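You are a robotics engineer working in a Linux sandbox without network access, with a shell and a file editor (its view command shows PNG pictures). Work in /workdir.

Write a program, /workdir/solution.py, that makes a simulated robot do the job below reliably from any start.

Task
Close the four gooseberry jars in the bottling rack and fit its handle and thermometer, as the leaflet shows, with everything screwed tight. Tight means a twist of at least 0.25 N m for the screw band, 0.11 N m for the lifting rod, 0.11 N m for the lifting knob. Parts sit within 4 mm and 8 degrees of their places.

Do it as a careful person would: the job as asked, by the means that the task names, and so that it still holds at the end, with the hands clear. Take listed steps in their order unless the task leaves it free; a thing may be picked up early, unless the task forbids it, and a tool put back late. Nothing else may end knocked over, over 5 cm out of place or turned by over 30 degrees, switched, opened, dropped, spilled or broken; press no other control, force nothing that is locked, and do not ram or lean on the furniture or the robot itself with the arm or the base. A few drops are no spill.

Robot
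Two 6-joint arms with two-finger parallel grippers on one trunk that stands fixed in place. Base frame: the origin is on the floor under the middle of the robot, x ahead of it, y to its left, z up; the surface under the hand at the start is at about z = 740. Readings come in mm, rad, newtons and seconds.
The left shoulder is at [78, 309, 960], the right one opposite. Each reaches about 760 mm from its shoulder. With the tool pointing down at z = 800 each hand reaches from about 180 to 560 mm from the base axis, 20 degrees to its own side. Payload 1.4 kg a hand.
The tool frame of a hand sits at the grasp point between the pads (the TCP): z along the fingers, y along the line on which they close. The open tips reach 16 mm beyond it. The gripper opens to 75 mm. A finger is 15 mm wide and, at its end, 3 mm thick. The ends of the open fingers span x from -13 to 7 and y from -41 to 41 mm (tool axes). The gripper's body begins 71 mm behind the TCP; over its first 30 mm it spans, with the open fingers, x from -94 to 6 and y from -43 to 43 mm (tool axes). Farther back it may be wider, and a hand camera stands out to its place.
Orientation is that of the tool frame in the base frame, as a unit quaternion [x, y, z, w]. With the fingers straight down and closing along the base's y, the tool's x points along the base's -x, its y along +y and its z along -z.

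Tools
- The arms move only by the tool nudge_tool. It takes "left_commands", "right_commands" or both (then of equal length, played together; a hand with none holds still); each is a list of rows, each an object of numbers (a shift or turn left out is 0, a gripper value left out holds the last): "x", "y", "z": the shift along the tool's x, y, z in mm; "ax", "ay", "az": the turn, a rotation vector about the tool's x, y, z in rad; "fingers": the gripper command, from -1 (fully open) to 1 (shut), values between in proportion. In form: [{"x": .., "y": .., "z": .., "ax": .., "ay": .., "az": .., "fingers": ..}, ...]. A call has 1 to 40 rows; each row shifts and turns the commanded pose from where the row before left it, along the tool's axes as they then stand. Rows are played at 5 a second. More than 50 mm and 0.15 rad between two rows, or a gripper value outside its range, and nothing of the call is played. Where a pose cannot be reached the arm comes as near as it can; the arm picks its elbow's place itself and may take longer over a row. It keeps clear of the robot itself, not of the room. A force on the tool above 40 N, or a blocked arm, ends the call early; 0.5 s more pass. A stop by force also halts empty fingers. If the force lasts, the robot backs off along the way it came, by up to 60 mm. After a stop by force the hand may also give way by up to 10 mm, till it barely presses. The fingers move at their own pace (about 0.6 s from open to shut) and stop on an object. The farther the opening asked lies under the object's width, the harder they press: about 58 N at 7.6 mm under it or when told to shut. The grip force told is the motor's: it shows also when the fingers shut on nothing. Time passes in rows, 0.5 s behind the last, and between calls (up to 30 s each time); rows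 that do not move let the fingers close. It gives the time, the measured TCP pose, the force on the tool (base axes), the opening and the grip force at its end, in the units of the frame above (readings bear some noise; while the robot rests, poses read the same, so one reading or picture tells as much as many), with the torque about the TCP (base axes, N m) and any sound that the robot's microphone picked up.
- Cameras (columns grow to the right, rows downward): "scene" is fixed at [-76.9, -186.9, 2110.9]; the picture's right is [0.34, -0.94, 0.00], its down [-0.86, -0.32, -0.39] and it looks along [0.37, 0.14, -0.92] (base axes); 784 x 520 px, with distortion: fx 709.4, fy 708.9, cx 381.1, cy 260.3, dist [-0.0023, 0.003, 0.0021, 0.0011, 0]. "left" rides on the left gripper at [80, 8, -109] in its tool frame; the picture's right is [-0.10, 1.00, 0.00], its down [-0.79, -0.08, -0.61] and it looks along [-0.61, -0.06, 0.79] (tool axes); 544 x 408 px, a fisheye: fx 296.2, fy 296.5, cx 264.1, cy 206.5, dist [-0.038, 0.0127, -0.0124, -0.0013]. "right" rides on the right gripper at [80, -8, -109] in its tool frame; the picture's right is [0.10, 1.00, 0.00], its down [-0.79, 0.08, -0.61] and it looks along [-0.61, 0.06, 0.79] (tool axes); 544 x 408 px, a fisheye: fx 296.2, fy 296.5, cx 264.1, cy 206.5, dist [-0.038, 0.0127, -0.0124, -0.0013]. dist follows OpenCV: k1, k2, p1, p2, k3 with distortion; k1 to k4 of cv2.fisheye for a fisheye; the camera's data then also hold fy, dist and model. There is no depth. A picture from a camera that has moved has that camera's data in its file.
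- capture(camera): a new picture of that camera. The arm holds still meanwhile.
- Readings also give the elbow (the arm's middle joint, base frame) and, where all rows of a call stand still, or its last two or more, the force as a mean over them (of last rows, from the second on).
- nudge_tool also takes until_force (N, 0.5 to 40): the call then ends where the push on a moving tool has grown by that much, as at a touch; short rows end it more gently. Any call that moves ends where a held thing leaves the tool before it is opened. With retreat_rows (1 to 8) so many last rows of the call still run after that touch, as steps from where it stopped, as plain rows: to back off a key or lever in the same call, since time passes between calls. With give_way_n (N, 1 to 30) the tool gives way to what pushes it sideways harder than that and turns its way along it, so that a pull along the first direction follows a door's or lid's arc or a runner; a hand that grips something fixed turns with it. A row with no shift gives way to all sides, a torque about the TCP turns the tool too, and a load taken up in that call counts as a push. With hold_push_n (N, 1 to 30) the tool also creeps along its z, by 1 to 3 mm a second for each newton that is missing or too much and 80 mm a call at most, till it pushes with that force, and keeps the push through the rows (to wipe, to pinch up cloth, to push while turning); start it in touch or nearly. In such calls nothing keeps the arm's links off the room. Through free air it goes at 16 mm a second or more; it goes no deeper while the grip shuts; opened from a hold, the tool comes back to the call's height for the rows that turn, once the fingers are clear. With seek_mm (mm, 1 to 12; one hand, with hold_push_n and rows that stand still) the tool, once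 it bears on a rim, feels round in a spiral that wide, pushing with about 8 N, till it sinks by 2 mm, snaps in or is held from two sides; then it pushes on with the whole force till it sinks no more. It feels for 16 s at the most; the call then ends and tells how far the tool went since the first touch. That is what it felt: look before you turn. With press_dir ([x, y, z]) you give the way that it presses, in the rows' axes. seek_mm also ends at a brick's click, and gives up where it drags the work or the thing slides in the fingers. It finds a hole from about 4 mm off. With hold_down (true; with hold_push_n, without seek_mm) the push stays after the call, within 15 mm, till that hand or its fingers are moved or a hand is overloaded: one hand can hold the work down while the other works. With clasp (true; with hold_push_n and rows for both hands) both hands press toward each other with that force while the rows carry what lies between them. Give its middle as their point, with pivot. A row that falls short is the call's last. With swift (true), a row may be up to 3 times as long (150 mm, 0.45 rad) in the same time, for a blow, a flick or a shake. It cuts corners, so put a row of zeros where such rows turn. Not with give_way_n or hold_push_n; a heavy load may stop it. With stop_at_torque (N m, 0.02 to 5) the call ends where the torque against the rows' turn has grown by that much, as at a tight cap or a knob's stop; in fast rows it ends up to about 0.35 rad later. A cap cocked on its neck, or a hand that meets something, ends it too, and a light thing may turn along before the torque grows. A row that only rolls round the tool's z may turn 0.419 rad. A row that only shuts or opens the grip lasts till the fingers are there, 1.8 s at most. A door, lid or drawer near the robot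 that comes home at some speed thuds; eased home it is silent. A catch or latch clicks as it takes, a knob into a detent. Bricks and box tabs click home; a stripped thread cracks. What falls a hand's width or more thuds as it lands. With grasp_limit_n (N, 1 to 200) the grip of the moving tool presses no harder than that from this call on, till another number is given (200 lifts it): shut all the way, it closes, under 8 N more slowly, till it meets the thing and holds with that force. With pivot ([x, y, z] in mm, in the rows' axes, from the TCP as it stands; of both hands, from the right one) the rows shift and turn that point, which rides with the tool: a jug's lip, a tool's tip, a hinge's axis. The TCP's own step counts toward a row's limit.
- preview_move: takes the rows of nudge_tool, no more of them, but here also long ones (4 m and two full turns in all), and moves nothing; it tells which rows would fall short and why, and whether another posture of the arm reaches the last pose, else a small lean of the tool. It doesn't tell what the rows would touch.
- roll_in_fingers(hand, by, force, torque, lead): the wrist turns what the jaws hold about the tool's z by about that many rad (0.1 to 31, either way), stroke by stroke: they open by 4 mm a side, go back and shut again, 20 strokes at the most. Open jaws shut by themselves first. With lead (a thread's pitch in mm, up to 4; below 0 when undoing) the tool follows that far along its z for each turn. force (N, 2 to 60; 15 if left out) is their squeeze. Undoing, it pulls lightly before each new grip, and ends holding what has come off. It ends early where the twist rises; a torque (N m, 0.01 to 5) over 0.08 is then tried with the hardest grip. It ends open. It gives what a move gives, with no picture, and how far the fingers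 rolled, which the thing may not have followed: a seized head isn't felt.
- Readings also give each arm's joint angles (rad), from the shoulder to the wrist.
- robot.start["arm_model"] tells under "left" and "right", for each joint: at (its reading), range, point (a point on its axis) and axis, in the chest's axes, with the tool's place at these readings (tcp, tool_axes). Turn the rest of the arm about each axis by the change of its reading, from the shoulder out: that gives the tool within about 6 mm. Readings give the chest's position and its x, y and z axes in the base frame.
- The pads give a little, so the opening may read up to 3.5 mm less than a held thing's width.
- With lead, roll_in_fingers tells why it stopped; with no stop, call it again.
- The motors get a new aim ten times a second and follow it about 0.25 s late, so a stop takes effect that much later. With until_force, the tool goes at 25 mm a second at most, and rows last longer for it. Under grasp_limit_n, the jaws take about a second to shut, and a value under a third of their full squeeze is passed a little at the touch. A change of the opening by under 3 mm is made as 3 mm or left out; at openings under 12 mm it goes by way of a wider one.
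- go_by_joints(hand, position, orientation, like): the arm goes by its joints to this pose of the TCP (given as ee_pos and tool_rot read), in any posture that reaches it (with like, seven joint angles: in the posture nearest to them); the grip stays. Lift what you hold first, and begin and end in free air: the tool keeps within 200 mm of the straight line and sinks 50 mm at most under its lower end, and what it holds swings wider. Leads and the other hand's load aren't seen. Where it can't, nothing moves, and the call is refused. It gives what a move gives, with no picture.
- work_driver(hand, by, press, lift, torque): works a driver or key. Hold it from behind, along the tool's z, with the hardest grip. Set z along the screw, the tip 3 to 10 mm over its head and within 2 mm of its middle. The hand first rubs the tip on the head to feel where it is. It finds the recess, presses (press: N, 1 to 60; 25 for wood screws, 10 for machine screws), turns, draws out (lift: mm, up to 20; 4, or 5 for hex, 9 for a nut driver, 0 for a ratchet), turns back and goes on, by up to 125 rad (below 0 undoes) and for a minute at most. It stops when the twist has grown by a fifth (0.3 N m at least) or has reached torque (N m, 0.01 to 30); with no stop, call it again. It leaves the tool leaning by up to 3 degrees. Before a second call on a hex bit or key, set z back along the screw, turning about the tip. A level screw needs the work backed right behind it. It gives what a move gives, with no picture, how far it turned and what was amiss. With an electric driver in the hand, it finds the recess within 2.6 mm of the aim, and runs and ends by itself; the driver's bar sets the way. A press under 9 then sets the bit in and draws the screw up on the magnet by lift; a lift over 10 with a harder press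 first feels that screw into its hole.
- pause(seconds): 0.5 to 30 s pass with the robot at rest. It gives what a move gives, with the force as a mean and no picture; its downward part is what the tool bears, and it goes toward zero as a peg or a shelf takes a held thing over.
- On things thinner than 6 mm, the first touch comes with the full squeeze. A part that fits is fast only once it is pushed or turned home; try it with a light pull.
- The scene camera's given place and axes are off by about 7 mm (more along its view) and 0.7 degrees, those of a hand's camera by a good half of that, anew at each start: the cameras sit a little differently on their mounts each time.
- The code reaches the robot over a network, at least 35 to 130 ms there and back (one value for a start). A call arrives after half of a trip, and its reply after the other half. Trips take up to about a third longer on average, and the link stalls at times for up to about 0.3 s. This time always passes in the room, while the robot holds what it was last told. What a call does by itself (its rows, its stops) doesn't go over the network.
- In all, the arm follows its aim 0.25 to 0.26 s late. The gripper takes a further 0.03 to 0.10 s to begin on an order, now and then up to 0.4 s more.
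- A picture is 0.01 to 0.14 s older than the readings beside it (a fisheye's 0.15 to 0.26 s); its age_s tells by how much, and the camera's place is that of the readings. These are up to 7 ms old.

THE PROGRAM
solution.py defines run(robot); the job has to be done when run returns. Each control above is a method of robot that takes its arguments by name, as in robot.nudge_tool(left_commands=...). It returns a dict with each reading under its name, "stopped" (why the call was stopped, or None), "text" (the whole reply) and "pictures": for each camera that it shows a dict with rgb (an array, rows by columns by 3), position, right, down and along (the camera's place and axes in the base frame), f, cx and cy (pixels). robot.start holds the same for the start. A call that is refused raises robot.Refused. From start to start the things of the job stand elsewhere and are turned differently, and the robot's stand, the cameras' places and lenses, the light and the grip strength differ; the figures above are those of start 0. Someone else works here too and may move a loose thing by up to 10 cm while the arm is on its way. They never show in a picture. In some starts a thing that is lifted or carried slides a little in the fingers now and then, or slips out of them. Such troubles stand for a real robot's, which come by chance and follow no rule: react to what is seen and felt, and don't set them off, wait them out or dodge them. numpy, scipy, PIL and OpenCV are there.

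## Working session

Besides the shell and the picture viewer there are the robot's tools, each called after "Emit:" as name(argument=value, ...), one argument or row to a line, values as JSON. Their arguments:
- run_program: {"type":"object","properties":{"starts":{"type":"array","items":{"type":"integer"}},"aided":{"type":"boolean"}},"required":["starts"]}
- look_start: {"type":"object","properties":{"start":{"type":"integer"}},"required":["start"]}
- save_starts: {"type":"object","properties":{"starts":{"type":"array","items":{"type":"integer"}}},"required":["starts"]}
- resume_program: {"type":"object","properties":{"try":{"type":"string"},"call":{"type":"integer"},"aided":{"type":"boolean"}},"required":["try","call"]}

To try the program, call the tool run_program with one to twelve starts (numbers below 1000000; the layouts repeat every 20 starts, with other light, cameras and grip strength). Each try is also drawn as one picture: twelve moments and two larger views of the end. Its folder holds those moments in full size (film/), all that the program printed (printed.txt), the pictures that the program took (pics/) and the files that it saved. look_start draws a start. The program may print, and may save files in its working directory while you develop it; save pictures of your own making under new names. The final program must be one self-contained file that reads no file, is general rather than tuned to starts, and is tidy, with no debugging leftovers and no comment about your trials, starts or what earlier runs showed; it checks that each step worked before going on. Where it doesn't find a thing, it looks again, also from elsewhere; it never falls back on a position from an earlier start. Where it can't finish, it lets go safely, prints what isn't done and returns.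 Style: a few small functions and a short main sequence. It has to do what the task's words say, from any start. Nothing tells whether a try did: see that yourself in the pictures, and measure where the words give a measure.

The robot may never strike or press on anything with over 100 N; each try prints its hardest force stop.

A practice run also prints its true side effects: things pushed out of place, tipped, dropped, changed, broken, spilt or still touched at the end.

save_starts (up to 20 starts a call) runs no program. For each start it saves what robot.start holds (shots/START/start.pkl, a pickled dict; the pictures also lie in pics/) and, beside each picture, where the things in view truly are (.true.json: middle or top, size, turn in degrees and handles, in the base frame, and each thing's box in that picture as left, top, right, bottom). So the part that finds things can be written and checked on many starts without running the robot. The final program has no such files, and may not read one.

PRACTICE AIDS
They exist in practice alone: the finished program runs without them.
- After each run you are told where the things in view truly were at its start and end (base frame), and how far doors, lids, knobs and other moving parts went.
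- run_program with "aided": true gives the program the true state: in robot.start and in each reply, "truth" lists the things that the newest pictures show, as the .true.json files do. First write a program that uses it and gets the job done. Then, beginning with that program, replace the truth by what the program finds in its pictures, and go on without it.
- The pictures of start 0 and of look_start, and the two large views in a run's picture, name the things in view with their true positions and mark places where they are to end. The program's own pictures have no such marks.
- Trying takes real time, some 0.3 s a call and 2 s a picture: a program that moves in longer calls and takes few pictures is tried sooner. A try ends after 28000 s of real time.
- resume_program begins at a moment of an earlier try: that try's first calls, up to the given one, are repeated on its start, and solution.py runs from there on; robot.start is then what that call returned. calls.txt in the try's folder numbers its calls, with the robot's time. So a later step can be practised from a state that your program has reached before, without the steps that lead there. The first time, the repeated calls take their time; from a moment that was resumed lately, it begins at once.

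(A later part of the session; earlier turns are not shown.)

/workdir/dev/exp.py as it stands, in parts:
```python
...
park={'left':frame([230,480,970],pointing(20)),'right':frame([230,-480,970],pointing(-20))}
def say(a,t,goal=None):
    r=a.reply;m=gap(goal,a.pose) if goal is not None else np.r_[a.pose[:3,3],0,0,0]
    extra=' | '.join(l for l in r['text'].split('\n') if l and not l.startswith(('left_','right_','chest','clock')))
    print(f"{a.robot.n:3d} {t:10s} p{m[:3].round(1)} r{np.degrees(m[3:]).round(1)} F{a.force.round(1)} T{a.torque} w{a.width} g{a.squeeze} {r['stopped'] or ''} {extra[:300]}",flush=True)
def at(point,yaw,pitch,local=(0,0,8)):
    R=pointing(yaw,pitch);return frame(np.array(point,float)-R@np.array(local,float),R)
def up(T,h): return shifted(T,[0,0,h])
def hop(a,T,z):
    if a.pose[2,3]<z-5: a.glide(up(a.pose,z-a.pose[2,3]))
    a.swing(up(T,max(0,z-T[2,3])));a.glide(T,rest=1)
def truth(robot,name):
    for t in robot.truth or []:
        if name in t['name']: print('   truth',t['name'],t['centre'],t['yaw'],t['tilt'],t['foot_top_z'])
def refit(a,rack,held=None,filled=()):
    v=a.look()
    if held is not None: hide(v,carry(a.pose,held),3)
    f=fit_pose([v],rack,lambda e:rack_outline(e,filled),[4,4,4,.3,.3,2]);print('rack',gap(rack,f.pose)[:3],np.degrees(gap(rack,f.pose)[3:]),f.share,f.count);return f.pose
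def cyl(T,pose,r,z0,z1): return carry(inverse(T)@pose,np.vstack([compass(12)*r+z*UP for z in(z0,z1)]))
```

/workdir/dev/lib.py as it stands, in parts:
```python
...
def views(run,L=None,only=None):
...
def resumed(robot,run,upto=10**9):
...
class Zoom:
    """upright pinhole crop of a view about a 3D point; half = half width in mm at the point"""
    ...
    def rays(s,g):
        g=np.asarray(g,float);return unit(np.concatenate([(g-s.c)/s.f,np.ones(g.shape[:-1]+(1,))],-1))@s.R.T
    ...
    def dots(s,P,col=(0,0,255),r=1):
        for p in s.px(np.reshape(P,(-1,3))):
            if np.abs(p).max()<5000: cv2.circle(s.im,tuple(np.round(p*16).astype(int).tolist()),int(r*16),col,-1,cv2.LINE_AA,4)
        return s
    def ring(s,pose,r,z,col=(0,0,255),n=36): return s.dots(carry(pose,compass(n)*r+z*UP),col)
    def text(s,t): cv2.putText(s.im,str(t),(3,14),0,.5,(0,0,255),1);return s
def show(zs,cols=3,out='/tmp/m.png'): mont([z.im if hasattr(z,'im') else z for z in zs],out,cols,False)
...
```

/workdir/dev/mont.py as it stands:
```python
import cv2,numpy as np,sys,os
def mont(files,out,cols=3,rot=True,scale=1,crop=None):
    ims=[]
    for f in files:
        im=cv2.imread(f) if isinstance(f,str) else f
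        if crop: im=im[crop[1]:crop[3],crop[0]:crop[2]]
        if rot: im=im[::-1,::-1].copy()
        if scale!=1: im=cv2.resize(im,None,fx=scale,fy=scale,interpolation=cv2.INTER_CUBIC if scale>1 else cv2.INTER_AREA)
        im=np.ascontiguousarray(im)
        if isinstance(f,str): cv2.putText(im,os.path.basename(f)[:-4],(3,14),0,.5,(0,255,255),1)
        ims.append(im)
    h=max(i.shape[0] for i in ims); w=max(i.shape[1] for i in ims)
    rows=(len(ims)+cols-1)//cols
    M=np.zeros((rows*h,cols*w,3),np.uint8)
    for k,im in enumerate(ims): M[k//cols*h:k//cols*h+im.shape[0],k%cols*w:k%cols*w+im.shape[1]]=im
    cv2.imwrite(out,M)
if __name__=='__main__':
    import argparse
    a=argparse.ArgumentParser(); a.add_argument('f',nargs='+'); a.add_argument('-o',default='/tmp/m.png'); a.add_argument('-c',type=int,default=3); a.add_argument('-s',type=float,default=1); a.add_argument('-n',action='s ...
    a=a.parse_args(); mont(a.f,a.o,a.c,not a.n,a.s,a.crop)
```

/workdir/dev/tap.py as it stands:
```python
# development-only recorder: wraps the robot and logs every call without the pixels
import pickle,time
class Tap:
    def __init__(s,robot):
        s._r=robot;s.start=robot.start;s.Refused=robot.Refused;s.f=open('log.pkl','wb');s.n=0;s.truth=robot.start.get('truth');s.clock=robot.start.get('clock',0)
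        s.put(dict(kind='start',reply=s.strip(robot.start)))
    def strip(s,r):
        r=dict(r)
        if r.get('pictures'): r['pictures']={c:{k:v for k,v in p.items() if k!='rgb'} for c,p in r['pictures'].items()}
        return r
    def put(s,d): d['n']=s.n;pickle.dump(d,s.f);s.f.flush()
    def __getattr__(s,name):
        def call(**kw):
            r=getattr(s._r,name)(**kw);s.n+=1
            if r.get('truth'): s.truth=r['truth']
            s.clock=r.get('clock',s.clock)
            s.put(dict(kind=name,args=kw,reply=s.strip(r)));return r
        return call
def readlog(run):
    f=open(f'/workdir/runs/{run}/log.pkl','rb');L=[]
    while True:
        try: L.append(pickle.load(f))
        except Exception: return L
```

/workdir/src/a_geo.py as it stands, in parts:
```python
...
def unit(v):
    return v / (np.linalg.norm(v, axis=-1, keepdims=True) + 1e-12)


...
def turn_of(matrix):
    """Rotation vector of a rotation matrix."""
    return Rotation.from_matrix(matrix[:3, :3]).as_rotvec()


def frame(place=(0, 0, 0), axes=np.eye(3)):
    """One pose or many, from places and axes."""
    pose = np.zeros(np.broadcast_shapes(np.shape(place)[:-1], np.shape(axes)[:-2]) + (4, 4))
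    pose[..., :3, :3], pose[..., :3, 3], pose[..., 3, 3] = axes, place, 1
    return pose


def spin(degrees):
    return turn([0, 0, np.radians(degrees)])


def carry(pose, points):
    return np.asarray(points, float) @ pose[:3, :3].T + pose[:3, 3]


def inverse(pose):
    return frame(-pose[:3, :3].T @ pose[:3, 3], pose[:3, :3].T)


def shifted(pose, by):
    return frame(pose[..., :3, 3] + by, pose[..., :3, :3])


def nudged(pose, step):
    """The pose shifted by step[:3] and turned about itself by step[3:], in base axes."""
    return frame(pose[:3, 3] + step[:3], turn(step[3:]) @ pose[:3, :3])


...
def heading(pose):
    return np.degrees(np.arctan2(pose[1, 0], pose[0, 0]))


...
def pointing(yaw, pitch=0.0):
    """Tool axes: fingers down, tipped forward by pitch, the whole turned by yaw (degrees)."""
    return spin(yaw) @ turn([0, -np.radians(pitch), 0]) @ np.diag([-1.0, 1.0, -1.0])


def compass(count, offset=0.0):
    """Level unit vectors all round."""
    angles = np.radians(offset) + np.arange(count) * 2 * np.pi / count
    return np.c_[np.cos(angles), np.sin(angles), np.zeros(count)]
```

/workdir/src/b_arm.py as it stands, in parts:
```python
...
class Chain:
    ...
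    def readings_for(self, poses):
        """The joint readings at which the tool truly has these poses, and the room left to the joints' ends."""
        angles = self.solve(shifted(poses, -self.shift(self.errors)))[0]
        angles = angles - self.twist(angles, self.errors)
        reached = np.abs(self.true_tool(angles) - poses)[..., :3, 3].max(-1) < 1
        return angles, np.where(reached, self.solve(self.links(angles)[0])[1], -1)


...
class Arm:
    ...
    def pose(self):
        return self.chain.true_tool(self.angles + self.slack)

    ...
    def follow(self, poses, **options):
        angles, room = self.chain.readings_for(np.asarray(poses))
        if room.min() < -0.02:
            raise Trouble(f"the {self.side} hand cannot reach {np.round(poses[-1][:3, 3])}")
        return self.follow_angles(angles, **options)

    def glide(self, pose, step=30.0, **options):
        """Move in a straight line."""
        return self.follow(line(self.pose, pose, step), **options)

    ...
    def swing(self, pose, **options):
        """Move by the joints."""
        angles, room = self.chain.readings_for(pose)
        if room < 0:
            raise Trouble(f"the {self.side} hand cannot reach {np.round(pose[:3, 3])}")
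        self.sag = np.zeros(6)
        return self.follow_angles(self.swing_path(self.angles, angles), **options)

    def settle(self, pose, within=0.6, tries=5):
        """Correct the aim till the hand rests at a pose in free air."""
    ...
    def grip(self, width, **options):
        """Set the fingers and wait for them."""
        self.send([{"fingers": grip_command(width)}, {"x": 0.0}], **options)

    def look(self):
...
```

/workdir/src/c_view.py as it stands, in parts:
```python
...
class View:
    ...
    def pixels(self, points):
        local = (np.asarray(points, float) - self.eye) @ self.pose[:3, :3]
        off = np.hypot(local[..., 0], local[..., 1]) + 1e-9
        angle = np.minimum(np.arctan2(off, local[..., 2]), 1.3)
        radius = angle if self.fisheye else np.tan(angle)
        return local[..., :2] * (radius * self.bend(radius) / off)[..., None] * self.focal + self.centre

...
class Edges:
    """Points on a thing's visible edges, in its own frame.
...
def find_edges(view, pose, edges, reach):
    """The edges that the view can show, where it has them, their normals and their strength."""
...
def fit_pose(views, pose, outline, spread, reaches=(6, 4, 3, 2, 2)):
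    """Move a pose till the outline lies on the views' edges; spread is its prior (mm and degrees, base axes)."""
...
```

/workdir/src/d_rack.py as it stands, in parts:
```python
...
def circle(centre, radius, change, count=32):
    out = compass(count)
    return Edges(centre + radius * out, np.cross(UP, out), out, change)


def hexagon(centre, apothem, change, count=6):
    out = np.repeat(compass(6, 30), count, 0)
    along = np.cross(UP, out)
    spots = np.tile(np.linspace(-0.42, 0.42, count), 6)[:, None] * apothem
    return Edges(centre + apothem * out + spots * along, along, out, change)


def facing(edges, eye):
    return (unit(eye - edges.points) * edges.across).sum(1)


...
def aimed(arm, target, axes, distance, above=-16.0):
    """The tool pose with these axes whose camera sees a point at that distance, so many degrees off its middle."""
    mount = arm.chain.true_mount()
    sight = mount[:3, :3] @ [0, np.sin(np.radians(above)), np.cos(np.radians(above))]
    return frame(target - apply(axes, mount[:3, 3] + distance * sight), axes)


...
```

Emit:
resume_program(
  try="006_start18",
  call=63,
  aided=true,
)

```text
start 18: the program ran to its end; ended at 231 s after 68 calls; force stops 0; side effects: none; picture: runs/008_start18/film.png
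truly, at the start (base frame, mm): bottling rack middle [467.0, -28.0, 765.0], turned -88.0 degrees; gooseberry jar middle [308.0, -170.0, 781.0], turned 126.0 degrees; rubber ring middle [335.0, 135.0, 764.0], turned -90.0 degrees; glass lid middle [329.0, 376.0, 751.0], turned 54.0 degrees; gooseberry jar middle [449.0, -213.0, 786.0], turned 1.0 degrees; rubber ring middle [410.0, 135.0, 764.0], turned -90.0 degrees; glass lid middle [410.0, 210.0, 761.0], turned -90.0 degrees; gooseberry jar middle [621.0, -414.0, 776.0], turned 101.0 degrees; rubber ring middle [485.0, 135.0, 764.0], turned -90.0 degrees; glass lid middle [485.0, 210.0, 761.0], turned -90.0 degrees; gooseberry jar middle [627.0, -257.0, 782.0], turned 138.0 degrees; rubber ring middle [560.0, 135.0, 764.0], turned -90.0 degrees; glass lid middle [604.0, 34.0, 751.0], turned -110.0 degrees; bottling thermometer middle [560.0, 285.0, 821.0], turned -90.0 degrees; screw band middle [299.0, -315.0, 760.0], turned -4.0 degrees; screw band middle [410.0, -342.0, 760.0], turned -89.0 degrees
truly, at the end (base frame, mm): bottling rack middle [467.0, -28.0, 765.0], turned -88.0 degrees; gooseberry jar middle [308.0, -170.0, 781.0], turned 126.0 degrees; rubber ring middle [335.0, 135.0, 764.0], turned -90.0 degrees; glass lid middle [329.0, 376.0, 751.0], turned 54.0 degrees; gooseberry jar middle [423.0, -77.0, 784.0], turned -27.0 degrees; rubber ring middle [411.0, 135.0, 764.0], turned -97.0 degrees; glass lid middle [410.0, 210.0, 761.0], turned -90.0 degrees; gooseberry jar middle [621.0, -414.0, 776.0], turned 101.0 degrees; rubber ring middle [485.0, 135.0, 764.0], turned -90.0 degrees; glass lid middle [485.0, 210.0, 761.0], turned -90.0 degrees; gooseberry jar middle [627.0, -257.0, 782.0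], turned 138.0 degrees; rubber ring middle [560.0, 135.0, 764.0], turned -90.0 degrees; glass lid middle [604.0, 34.0, 751.0], turned -110.0 degrees; bottling thermometer middle [560.0, 285.0, 821.0], turned -90.0 degrees; screw band middle [299.0, -315.0, 760.0], turned -4.0 degrees; screw band middle [410.0, -342.0, 760.0], turned -89.0 degrees
ints allow a turn about the tool's z of: [1.571, -2.618]
 34 h-2        p[0.3 0.3 4.3] r[-0.1  0.   0.2] F[0.3 0.5 0.4] T[0.02 0.02 0.  ] w51.7 g29.4  right joints allow a turn about the tool's z of: [1.571, -2.618]
 35 h-4        p[0.3 0.3 4.2] r[-0.1  0.   0.2] F[0.  0.3 1.9] T[ 0.05  0.07 -0.04] w51.7 g30.2  right joints allow a turn about the tool's z of: [1.571, -2.618]
 37 open       p[2.8 1.6 2.5] r[ 0.3 -0.8  0.1] F[0.5 0.8 0.6] T[ 0.01  0.02 -0.02] w66.0 g0.0  right joints allow a turn about the tool's z of: [1.571, -2.618]
   truth gooseberry jar [308.0, -170.0, 781.0] 126.0 11 [738.0, 824.0]
   truth gooseberry jar [423.0, -77.0, 784.0] -27.0 0 [748.0, 821.0]
   truth gooseberry jar [621.0, -414.0, 776.0] 101.0 0 [740.0, 813.0]
   truth gooseberry jar [627.0, -257.0, 782.0] 138.0 14 [737.0, 826.0]
   truth bottling rack [467.0, -28.0, 765.0] -88.0 0 [740.0, 790.0]
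 55 settled    p[ 0.6  0.8 -0. ] r[0.1 0.  0.1] F[ 0.2 -0.4  0.2] T[-0.02  0.01  0.  ] w58.1 g0.0  left joints allow a turn about the tool's z of: [2.094, -2.094]
 57 grip       p[ 0.7  0.9 -0.1] r[0.1 0.  0.1] F[-0.2  0.3 -0.4] T[-0.02  0.01  0.02] w43.9 g6.2  left joints allow a turn about the tool's z of: [2.094, -2.094]
 59 lift       p[-0.9  2.1 26.2] r[0.3 0.4 0.1] F[-0.3  0.  -1.6] T[-0.01 -0.08  0.07] w30.6 g0.0 stopped in row 4 (left hand): the held thing left the tool; the commanded pose is now the measured one left joints allow a turn about the tool's z of: [2.094, -2.094] | stopped in row 4 (left hand): the held thing left the tool; the commanded pose is now the measured one
 61 grip6      p[-1.5  2.7 26.2] r[0.6 0.7 0.1] F[-0.5  0.6 -0.1] T[ 0.03 -0.01  0.03] w12.6 g0.0  left joints allow a turn about the tool's z of: [2.094, -2.094]
 63 grip12     p[-0.9  2.4 25.8] r[0.4 0.5 0.1] F[-1.9  0.5 -0.5] T[-0.03 -0.04  0.04] w0.0 g44.0  left joints allow a turn about the tool's z of: [2.094, -2.094]
 65 grip25     p[-0.8  2.5 26. ] r[0.4 0.5 0.3] F[ 0.4 -0.1  0.2] T[ 0.02  0.01 -0.03] w0.0 g43.7  left joints allow a turn about the tool's z of: [2.094, -2.094]
 67 grip3      p[-0.8  2.5 26. ] r[0.4 0.5 0.3] F[-0.2 -1.1  0.6] T[ 0.01  0.01 -0.02] w0.0 g43.7  left joints allow a turn about the tool's z of: [2.094, -2.094]
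   truth rubber ring [335.0, 135.0, 764.0] -90.0 0 [762.0, 765.0]
   truth rubber ring [411.0, 135.0, 764.0] -97.0 0 [762.0, 765.0]
   truth rubber ring [485.0, 135.0, 764.0] -90.0 0 [762.0, 765.0]
   truth rubber ring [560.0, 135.0, 764.0] -90.0 0 [762.0, 765.0]
```

```bash
cd /workdir; cut -c1-135 runs/008_start18/printed.txt | head -18; sed -i "s/if l and not l.startswith(('left_','right_','chest','clock'))/if l and not l.startswith(('left_','right_','chest','clock','stopped')) and 'joints allow' not in l/" dev/exp.py; cat > /tmp/a.py <<'E'
import sys;sys.path.insert(0,'/workdir/dev')
from lib import *
V=views('008_start18')
print([(v.n,v.tag) for v in V])
show([Zoom(v,carry(v.tool,[0,0,15]),60,400,1,up=-v.tool[:3,0]).text(v.n) for v in V[:12]],4)
E
python /tmp/a.py
```

```text
resume keys ['stopped', 'text', 'clock', 'chest position', 'chest axes', 'truth', 'pictures', 'arm_model']
  4 above      p[-0.  -0.4 -0.2] r[-0.2 -0.1 -0. ] F[-0.4 -0.3  0.3] T[-0.01  0.03 -0.02] w75.1 g0.2  right joints allow a turn about t
  6 down       p[-0.1  0.7  1.2] r[ 0.  -0.4 -0.1] F[0.7 0.7 0.3] T[-0.05  0.    0.01] w75.1 g0.0  right joints allow a turn about the 
 11 settled    p[-0.1  0.2 -1.6] r[0.2 0.1 0. ] F[-0.4  0.6  0.3] T[-0.02 -0.04  0.03] w75.1 g0.1  right joints allow a turn about the 
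 12 grip       p[-0.6  0.2 -1.5] r[0.3 0.3 0.1] F[-0.5 -0.5  0.4] T[-0.02 -0.07  0.  ] w51.7 g29.7  right joints allow a turn about the
 13 lift       p[-5.1 -0.9 -5.5] r[-0.   1.3  0.1] F[-0.2  0.2 -2.6] T[0.01 0.   0.01] w51.7 g29.4  right joints allow a turn about the
rack [-0.89 -0.22  0.21] [-0.1  0.1  0.1] 1.0 72.0
 26 hover      p[-0.5  0.5 27.9] r[-0.2  0.1  0.2] F[-1.3 -0.8 -1.7] T[ 0.03 -0.02 -0.01] w51.7 g29.0  right joints allow a turn about 
 28 h24        p[ 0.3  0.9 27.6] r[-0.  -0.1  0.2] F[-0.6 -0.5 -2.2] T[-0.01  0.02  0.  ] w51.7 g29.8  right joints allow a turn about 
 29 h20        p[ 0.6  1.1 23.7] r[ 0.  -0.2  0.2] F[ 0.4  0.6 -1.7] T[-0.01  0.01  0.  ] w51.7 g29.5  right joints allow a turn about 
 30 h16        p[ 0.3  0.4 19.7] r[-0.1  0.   0.3] F[-0.2  0.4 -1.3] T[-0.01 -0.01 -0.01] w51.7 g29.6  right joints allow a turn about 
 31 h10        p[ 0.1  0.2 14. ] r[-0.1 -0.1  0.2] F[-0.3 -0.1 -1.5] T[ 0.02 -0.02 -0.02] w51.7 g29.5  right joints allow a turn about 
 32 h4         p[0.3 0.4 6.8] r[-0.2  0.1  0.2] F[ 0.4  0.2 -2.2] T[-0.01  0.03  0.02] w51.7 g29.4  right joints allow a turn about the
 33 h0         p[0.3 0.3 4.4] r[-0.1  0.   0.2] F[ 0.5  0.6 -1.3] T[ 0.01  0.03 -0.03] w51.7 g29.1  right joints allow a turn about the
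 34 h-2        p[0.3 0.3 4.3] r[-0.1  0.   0.2] F[0.3 0.5 0.4] T[0.02 0.02 0.  ] w51.7 g29.4  right joints allow a turn about the tool'
 35 h-4        p[0.3 0.3 4.2] r[-0.1  0.   0.2] F[0.  0.3 1.9] T[ 0.05  0.07 -0.04] w51.7 g30.2  right joints allow a turn about the to
 37 open       p[2.8 1.6 2.5] r[ 0.3 -0.8  0.1] F[0.5 0.8 0.6] T[ 0.01  0.02 -0.02] w66.0 g0.0  right joints allow a turn about the too
   truth gooseberry jar [308.0, -170.0, 781.0] 126.0 11 [738.0, 824.0]
[(5, 'jar'), (14, 'jar'), (21, 'jar'), (27, 'jar'), (36, 'jar'), (39, 'jar'), (49, 'ring'), (56, 'ring'), (58, 'ring'), (60, 'ring'), (62, 'ring'), (64, 'ring'), (66, 'ring'), (68, 'ring')]
```

View /tmp/m.png

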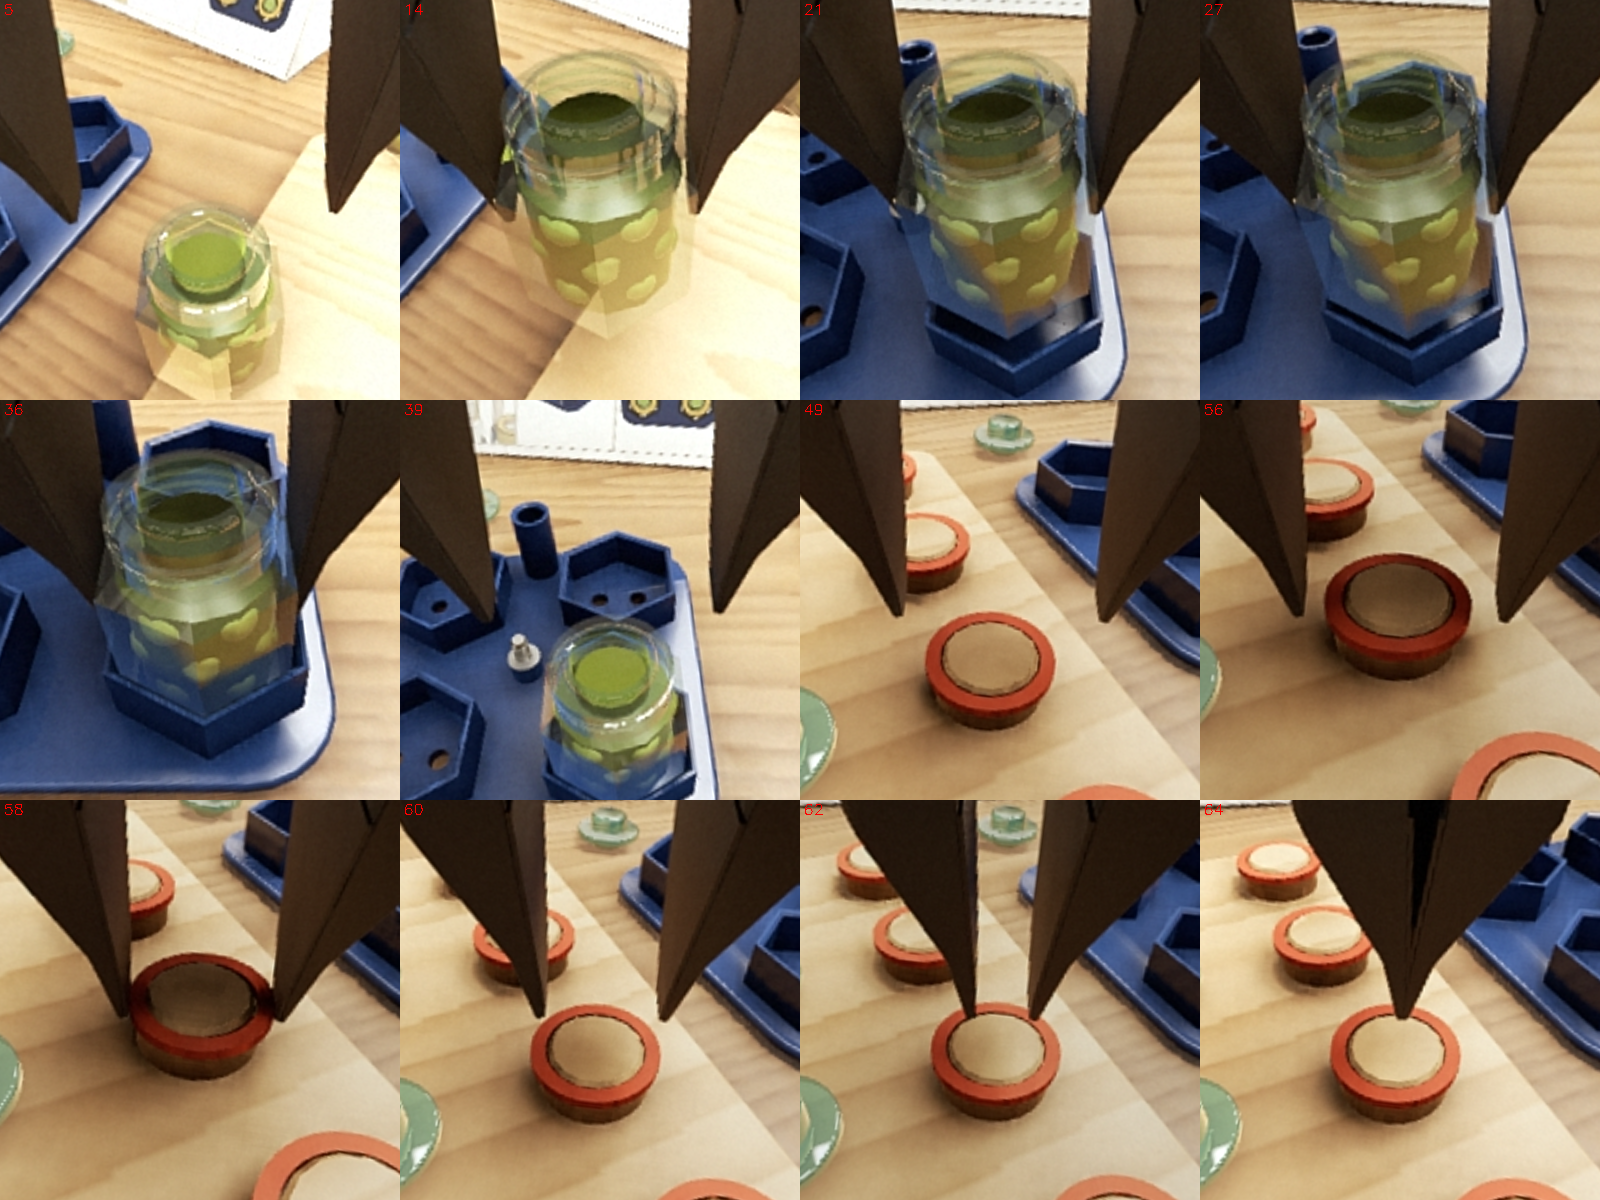

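```bash
cd /workdir; cat > /tmp/a.py <<'E'
import sys;sys.path.insert(0,'/workdir/dev')
from lib import *
V=views('008_start18');W=views('006_start18',only=lambda d:d['tag']=='jar')
from exp import at
G=nudged(at([449,-213,786],31,10),np.array([-.6,.2,-1.5,.005,.005,0]));held=inverse(G)@frame([449,-213,750],spin(1))
Z=[]
for v,T in((V[1],V[1].tool@held),(V[2],V[2].tool@held),(W[3],frame([449,-213,749],spin(1)))):
    z=Zoom(v,carry(T,[0,0,55]),36,600,1.1);Z.append(z.im.copy())
    z.ring(T,22,67,n=24).ring(T,15,73,(255,0,0),24).ring(T,13,60,(0,0,0),24).ring(T,22,47,(255,0,255),24).ring(T,22,55,(0,255,255),24);Z.append(z.im)
show(Z[::2]+Z[1::2],3)
E
python /tmp/a.py
```

```text
(no output)
```

View /tmp/m.png

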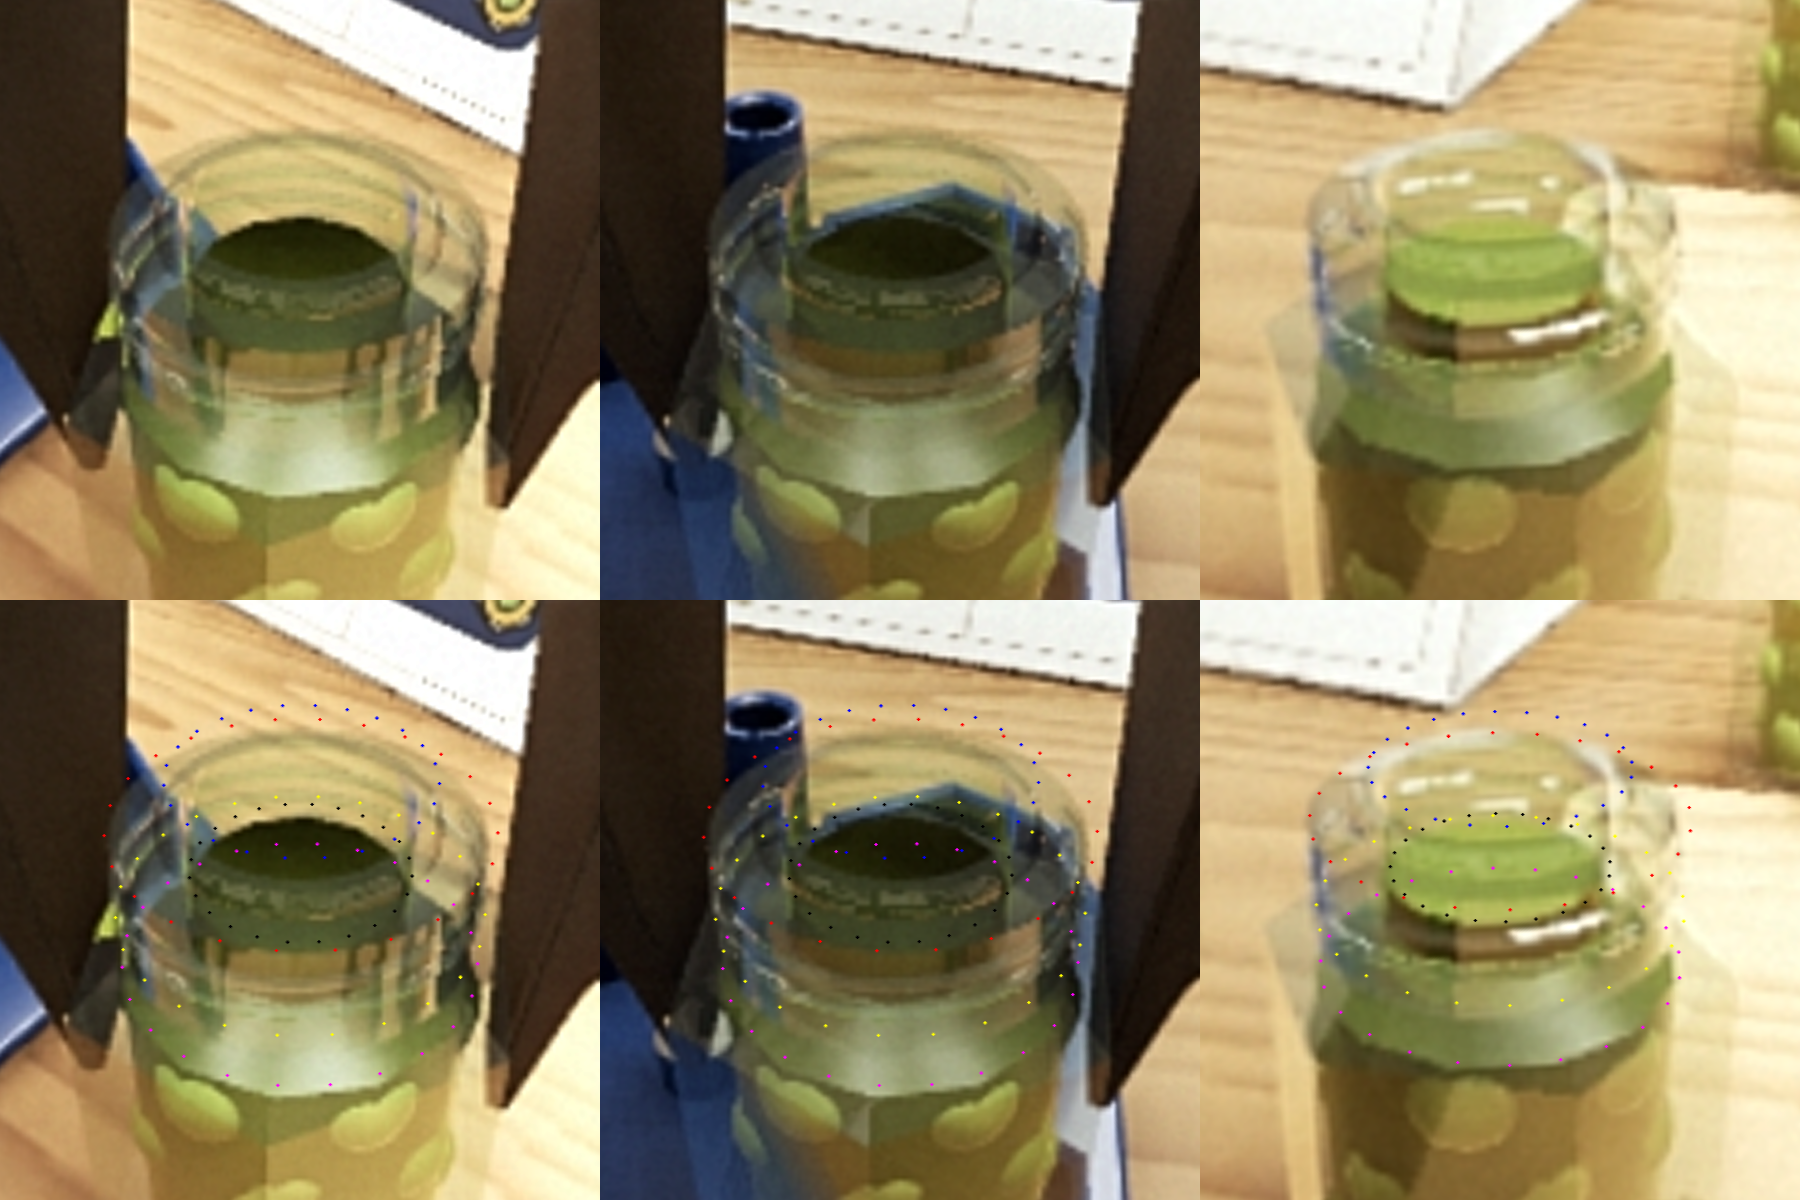

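```bash
cd /workdir; cat > src/e_parts.py <<'E'


# ---------------------------------------------------------------- the parts' shapes

ANY = np.zeros(3)
RED = np.array([1, -1, 0.0]) / 1.4


class Kind:
    """A part as a stack of cylinders (radius, bottom, top), with its tint against wood and other marked edges."""

    def __init__(self, name, stack, tint=ANY, marks=None):
        self.name, self.stack, self.tint, self.marks = name, np.array(stack, float), tint, marks

    def crosses(self, points, rays):
        """Whether rays from points run into the stack."""
        radius, bottom, top = self.stack.T[:, :, None]
        square, half = (rays[:, :2] ** 2).sum(1) + 1e-9, (points * rays)[:, :2].sum(1)
        root = half ** 2 - square * ((points[:, :2] ** 2).sum(1) - (radius - 0.1) ** 2)
        side = (-half + np.sqrt(np.maximum(root, 0)) * [[[-1]], [[1]]]) / square
        ends = (np.array([bottom + 0.1, top - 0.1]) - points[:, 2]) / (rays[:, 2] + 1e-9)
        return (np.minimum(side[1], ends.max(0)) > np.maximum(np.maximum(side[0], ends.min(0)), 0) + 1e-6).any(0)

    def outline(self, eye):
        """The edges that show from an eye (in the part's frame)."""
        rows = []
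        for radius, bottom, top in self.stack:
            out = compass(int(radius * 1.6) + 8)
            rows += [np.hstack([radius * out + z * UP, np.cross(UP, out), out + up * UP]) for z, up in ((bottom, -1), (top, 1))]
            graze = np.arccos(min(radius / (np.hypot(*eye[:2]) + 1e-9), 1))
            for angle in np.arctan2(eye[1], eye[0]) + np.array([-graze, graze]):
                out = np.array([np.cos(angle), np.sin(angle), 0])
                rows += [np.r_[radius * out + z * UP, UP, out] for z in np.arange(bottom + 2, top - 1, 4 / np.sin(graze + 0.01))]
        points, along, across = np.split(np.vstack(rows), 3, 1)
        sight = unit(eye - points)
        edges = Edges(points, along, across, -self.tint * ~self.crosses(points, -sight)[:, None])[~self.crosses(points, sight)]
        return edges + self.marks(eye) if self.marks else edges


def opening(radius, height, change, side=1):
    """Marks for a hole in a part's top (side 1) or bottom (side -1)."""
    edges = circle(height * UP, radius, change, int(radius * 1.6) + 8)
    return lambda eye: edges[:None if side * (eye[2] - height) > 15 else 0]


def glass(eye):
    """Marks for the jar's six sides."""
    edges = hexagon(0 * UP, 26, ANY) + hexagon(47.5 * UP, 26, ANY)
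    edges = edges[facing(edges, eye) > 0]
    out = np.repeat(compass(6), 8, 0)
    corners = Edges(30 * out + np.tile(np.linspace(4, 44, 8), 6)[:, None] * UP, UP, np.cross(UP, out), ANY)
    return edges + corners[(unit(eye * [1, 1, 0]) * out).sum(1) > -0.45]


JAR = Kind("jar", [(21.5, 4, 45.5), (12.5, 45.5, 58.5)], ANY, glass)
RING = Kind("ring", [(22, 0, 3.5)], RED, opening(16.7, 3.5, RED))
LID = Kind("lid", [(21.5, 0, 6), (12, 6, 22)], -RED)
BAND = Kind("band", [(26, 0, 19.5)], ANY, opening(15, 21, BRIGHT))
THERMOMETER = Kind("thermometer", [(6.5, 0, 123), (8.5, 123, 143)])
ROD = Kind("rod", [(8, 0, 14), (6, 14, 87), (10, 87, 109), (3.8, 109, 121)])
KNOB = Kind("knob", [(10.5, 0, 15), (18.5, 15, 26)])
E
cat >> dev/lib.py <<'E'
def drawn(v,kind,T,half=40,size=400,gamma=1,centre=None,reach=2):
    z=Zoom(v,carry(T,[0,0,kind.stack[:,1:].mean() if centre is None else centre]),half,size,gamma)
    e=kind.outline(carry(inverse(T),v.eye));e,px,n,w=find_edges(v,T,e,reach);p0=v.pixels(carry(T,e.points));ok=(w>.3)&(np.abs(((px-p0)*n).sum(1))<.8)
    z.dots(carry(T,e.points[ok]),(255,0,0),1.3).dots(carry(T,e.points[~ok]),(0,0,255),1.3);return z
E
cat > /tmp/a.py <<'E'
import sys;sys.path.insert(0,'/workdir/dev')
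from lib import *
V=views('007_start18')+views('006_start18',only=lambda d:d['tag']!='cal')
Z=[]
for tag,k,p,h in(('jar',JAR,[449,-213,750],50),('ring',RING,[410,135,762],30),('lid',LID,[485,210,750],30),('band',BAND,[410,-342,750],35),('knob',KNOB,[396,395,738],30),('rod',ROD,[409.5,287,746],70),('thermo',THERMOMETER,[560,287,745],80)):
    W=[v for v in V if v.tag==tag];f=fit_pose(W,frame(p),k.outline,[5,5,5,2,2,2]);print(tag,f.pose[:3,3],np.degrees(turn_of(f.pose)),f.share,f.count)
    for v in W:
        g=fit_pose([v],f.pose,k.outline,[5,5,5,.1,.1,.1],(3,2,2));print('    ',g.pose[:3,3]-f.pose[:3,3],round(g.share,2))
    Z+=[drawn(v,k,f.pose,h) for v in (W[0],W[-1])]
show(Z,4)
E
python /tmp/a.py
```

```text
jar [ 448.88 -213.29  750.  ] [-0.26 -0.07  0.73] 0.3771495259291417 279.09064918756485
     [-0.52 -0.41  1.01] 0.47
     [-0.17 -0.36  1.11] 0.39
     [-0.25  0.09  0.63] 0.46
     [ 1.16  0.5  -0.94] 0.37
ring [411.19 136.17 759.49] [-0.04  0.12  0.01] 0.6598639455782312 194.0
     [ 0.13  0.   -0.86] 0.98
     [ 0.26 -0.57 -0.12] 0.89
     [ 1.43 -0.58 -0.95] 0.95
lid [486.43 212.52 749.87] [ 2.09 -0.92 -0.  ] 0.37216768630396446 116.48848581314087
     [ 0.74 -0.04 -1.29] 0.52
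     [ 0.31  0.03 -0.62] 0.51
     [ 2.77 -1.17 -1.69] 0.24
band [ 409.35 -341.97  746.78] [1.89 1.77 0.03] 0.32975305501307844 109.14826120932896
     [ 0.13  0.29 -3.76] 0.52
     [ 0.61 -0.97 -4.32] 0.56
     [ 0.43 -1.67 -1.75] 0.59
knob [396.52 395.38 738.79] [-0.6   0.4   0.01] 0.5473692344066283 142.86337018013
     [ 0.14  0.66 -1.52] 0.72
     [ 0.12  0.16 -1.17] 0.71
     [ 0.26  0.07 -0.04] 0.61
     [ 1.54  0.18 -0.49] 0.67
rod [409.04 287.14 746.84] [0.17 0.3  0.01] 0.5529302108774812 311.2997087240219
     [ 1.02 -0.41 -1.72] 0.69
     [ 0.65 -0.47 -0.67] 0.71
     [ 0.26  0.61 -1.81] 0.7
     [ 0.14  1.36 -0.23] 0.74
thermo [557.93 287.44 744.26] [-0.12  0.78 -0.  ] 0.42716662204336553 143.52798500657082
     [-1.73 -0.14  0.93] 0.5
     [ 0.38  0.06 -0.27] 0.44
     [-0.05  0.21  0.34] 0.45
```

View /tmp/m.png

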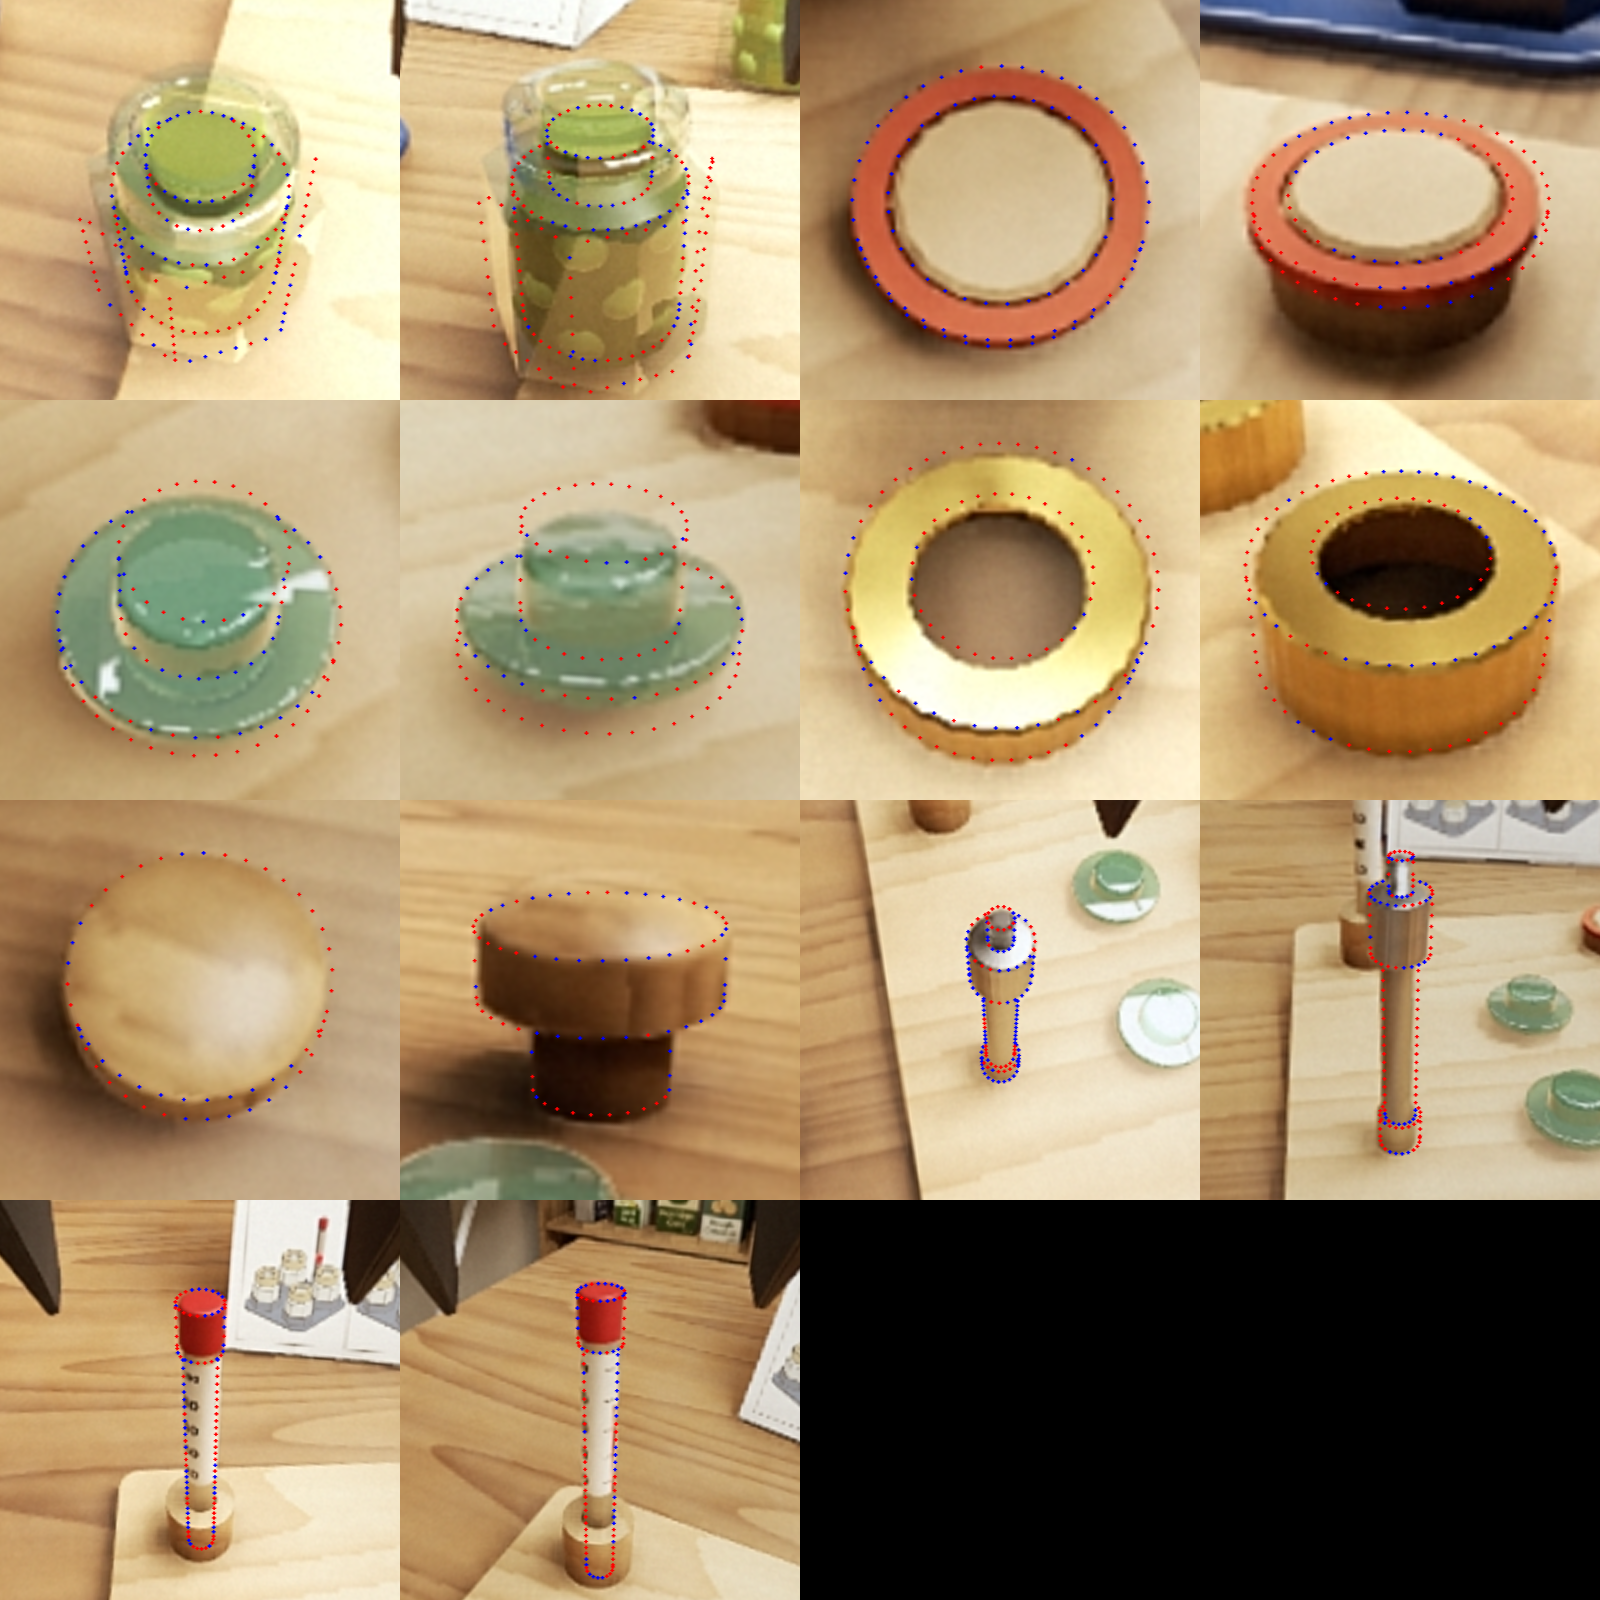

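```bash
cd /workdir; sed -i 's/^LID = .*/LID = Kind("lid", [(21.3, 5, 9), (11.8, 9, 21.5)], -RED)/; s/^BAND = .*/BAND = Kind("band", [(25.5, 0, 19.5)], ANY, opening(14.7, 20.5, BRIGHT))/; s/^RING = .*/RING = Kind("ring", [(21.9, 0, 3.5)], RED, opening(16.7, 3.5, RED))/; s/(18.5, 15, 26)/(18.2, 15, 26)/' src/e_parts.py
cat >> dev/exp.py <<'E'
def locate(a,kind,T,G,heights=(70,25),spread=(5,5,5,1,1,1)):
    V=[]
    for i,h in enumerate(heights):
        P=up(G,h)
        if i==0: P=shifted(P,-P[:3,0]*[1,1,0]*30);hop(a,P,930)
        else: a.glide(P,rest=2)
        V.append(a.look())
    f=fit_pose(V,T,kind.outline,spread,(10,6,4,3,2,2));print('located',kind.name,f.pose[:3,3],round(f.share,2));return f.pose
def exhibit(a,b):
    s=1 if a.side=='left' else -1
    P=frame([340,s*90,1000],pointing(0,20));hop(a,P,940);a.look()
    tgt=carry(a.pose,[0,0,12])
    for pitch,dz in((52,0),(80,0)):
        T=aimed(b,tgt,pointing(s*55,pitch),190,-22)
        if b.chain.readings_for(T)[1]>.02: b.swing(T,rest=2);b.look()
        else: print('no exhibit',pitch)
    b.swing(park[b.side])
def stepdown(a,P,hs,tag=''):
    for h in hs: a.follow([up(P,h)],rest=2);say(a,f'{tag}h{h}',P)
def pick(a,kind,T,hz,yaw,pitch,local,opening,force,heights=(70,25)):
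    a.grip(opening);T=locate(a,kind,T,at(carry(T,hz*UP),yaw,pitch,local),heights);G=at(carry(T,hz*UP),yaw,pitch,local)
    a.settle(up(G,heights[-1]-5));a.glide(G,step=8,rest=1);a.settle(G);say(a,'settled',G);a.look()
    a.grip(0,grasp_limit_n=force);say(a,'grip',G);a.look();held=inverse(a.pose)@T
    a.glide(up(G,40),step=8,rest=2);say(a,'lift',G);v=a.look()
    f=fit_pose([v],a.pose@held,kind.outline,[3,3,3,5,5,5]);h2=inverse(a.pose)@f.pose;print('held',held[:3,3],h2[:3,3],np.degrees(gap(held,h2)[3:]),f.share)
    return held
def putat(a,held,rack,local,yaw,clear,hull,filled):
    def goal():
        P=frame(carry(rack,local))@inverse(held);c=carry(rack,local);R=spin(yaw-heading(P)+180);return frame(c+R@(P[:3,3]-c),R@P[:3,:3])
    hop(a,up(goal(),clear+15),900);a.settle(up(goal(),clear+15));rack=refit(a,rack,hull,filled);P=goal();a.settle(up(P,clear),.3);say(a,'hover',P);a.look();return P
E
cat > solution.py <<'E'
import sys;sys.path.insert(0,'/workdir/dev')
from exp import *
def run(robot):
    robot,A,log=resumed(robot,'006_start18');L,R=A['left'],A['right']
    rack=[d for d in log if d['kind']=='rack'][0]['pose'];robot.tag='ring';L.grip(58);L.swing(up(L.pose,100))
    held=pick(L,RING,frame([411,136,760]),1.7,-25,15,(0,0,11.5),58,4)
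    for f in(8,15,4): L.grip(0,grasp_limit_n=f);say(L,f'grip{f}');L.look()
    exhibit(L,R)
    P=putat(L,held,rack,POCKETS[2]+[0,0,8+67],-45,12,cyl(np.eye(4),held,23,0,4),[2])
    stepdown(L,P,(8,5,2,0,-2,-4,-6,-8));L.look();L.grip(54);say(L,'open',P);L.glide(up(P,40),step=10,rest=2);L.look();truth(robot,'ring')
    robot.tag='lid'
    held=pick(L,LID,frame([411,212,747]),15,-25,15,(0,0,10),50,15)
    exhibit(L,R)
    P=putat(L,held,rack,POCKETS[2]+[0,0,8+67],-45,14,cyl(np.eye(4),held,23,0,22),[2])
    stepdown(L,P,(10,7,4,2,0,-2,-4,-6,-8));L.look();L.grip(40);say(L,'open',P);L.glide(up(P,40),step=10,rest=2);L.look();truth(robot,'lid')
    L.glide(up(P,100));L.swing(park['left'])
    robot.tag='band'
    held=pick(R,BAND,frame([409,-342,748]),11,0,0,(0,0,10),70,25)
    exhibit(R,L)
    print('held',held.tolist())
E
tail -3 runs/008_start18/calls.txt
```

```text
129 230.2 s capture
130 231.2 s nudge_tool
131 231.3 s capture
```

```bash
cd /workdir; sed -i "s/;L.grip(58);L.swing(up(L.pose,100))//" solution.py; sed -n '100,106p' runs/008_start18/calls.txt
```

```text
100 198.3 s nudge_tool
101 199.9 s nudge_tool
102 200.0 s capture
103 203.9 s nudge_tool
104 207.1 s nudge_tool
105 208.9 s nudge_tool
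106 210.2 s nudge_tool
```

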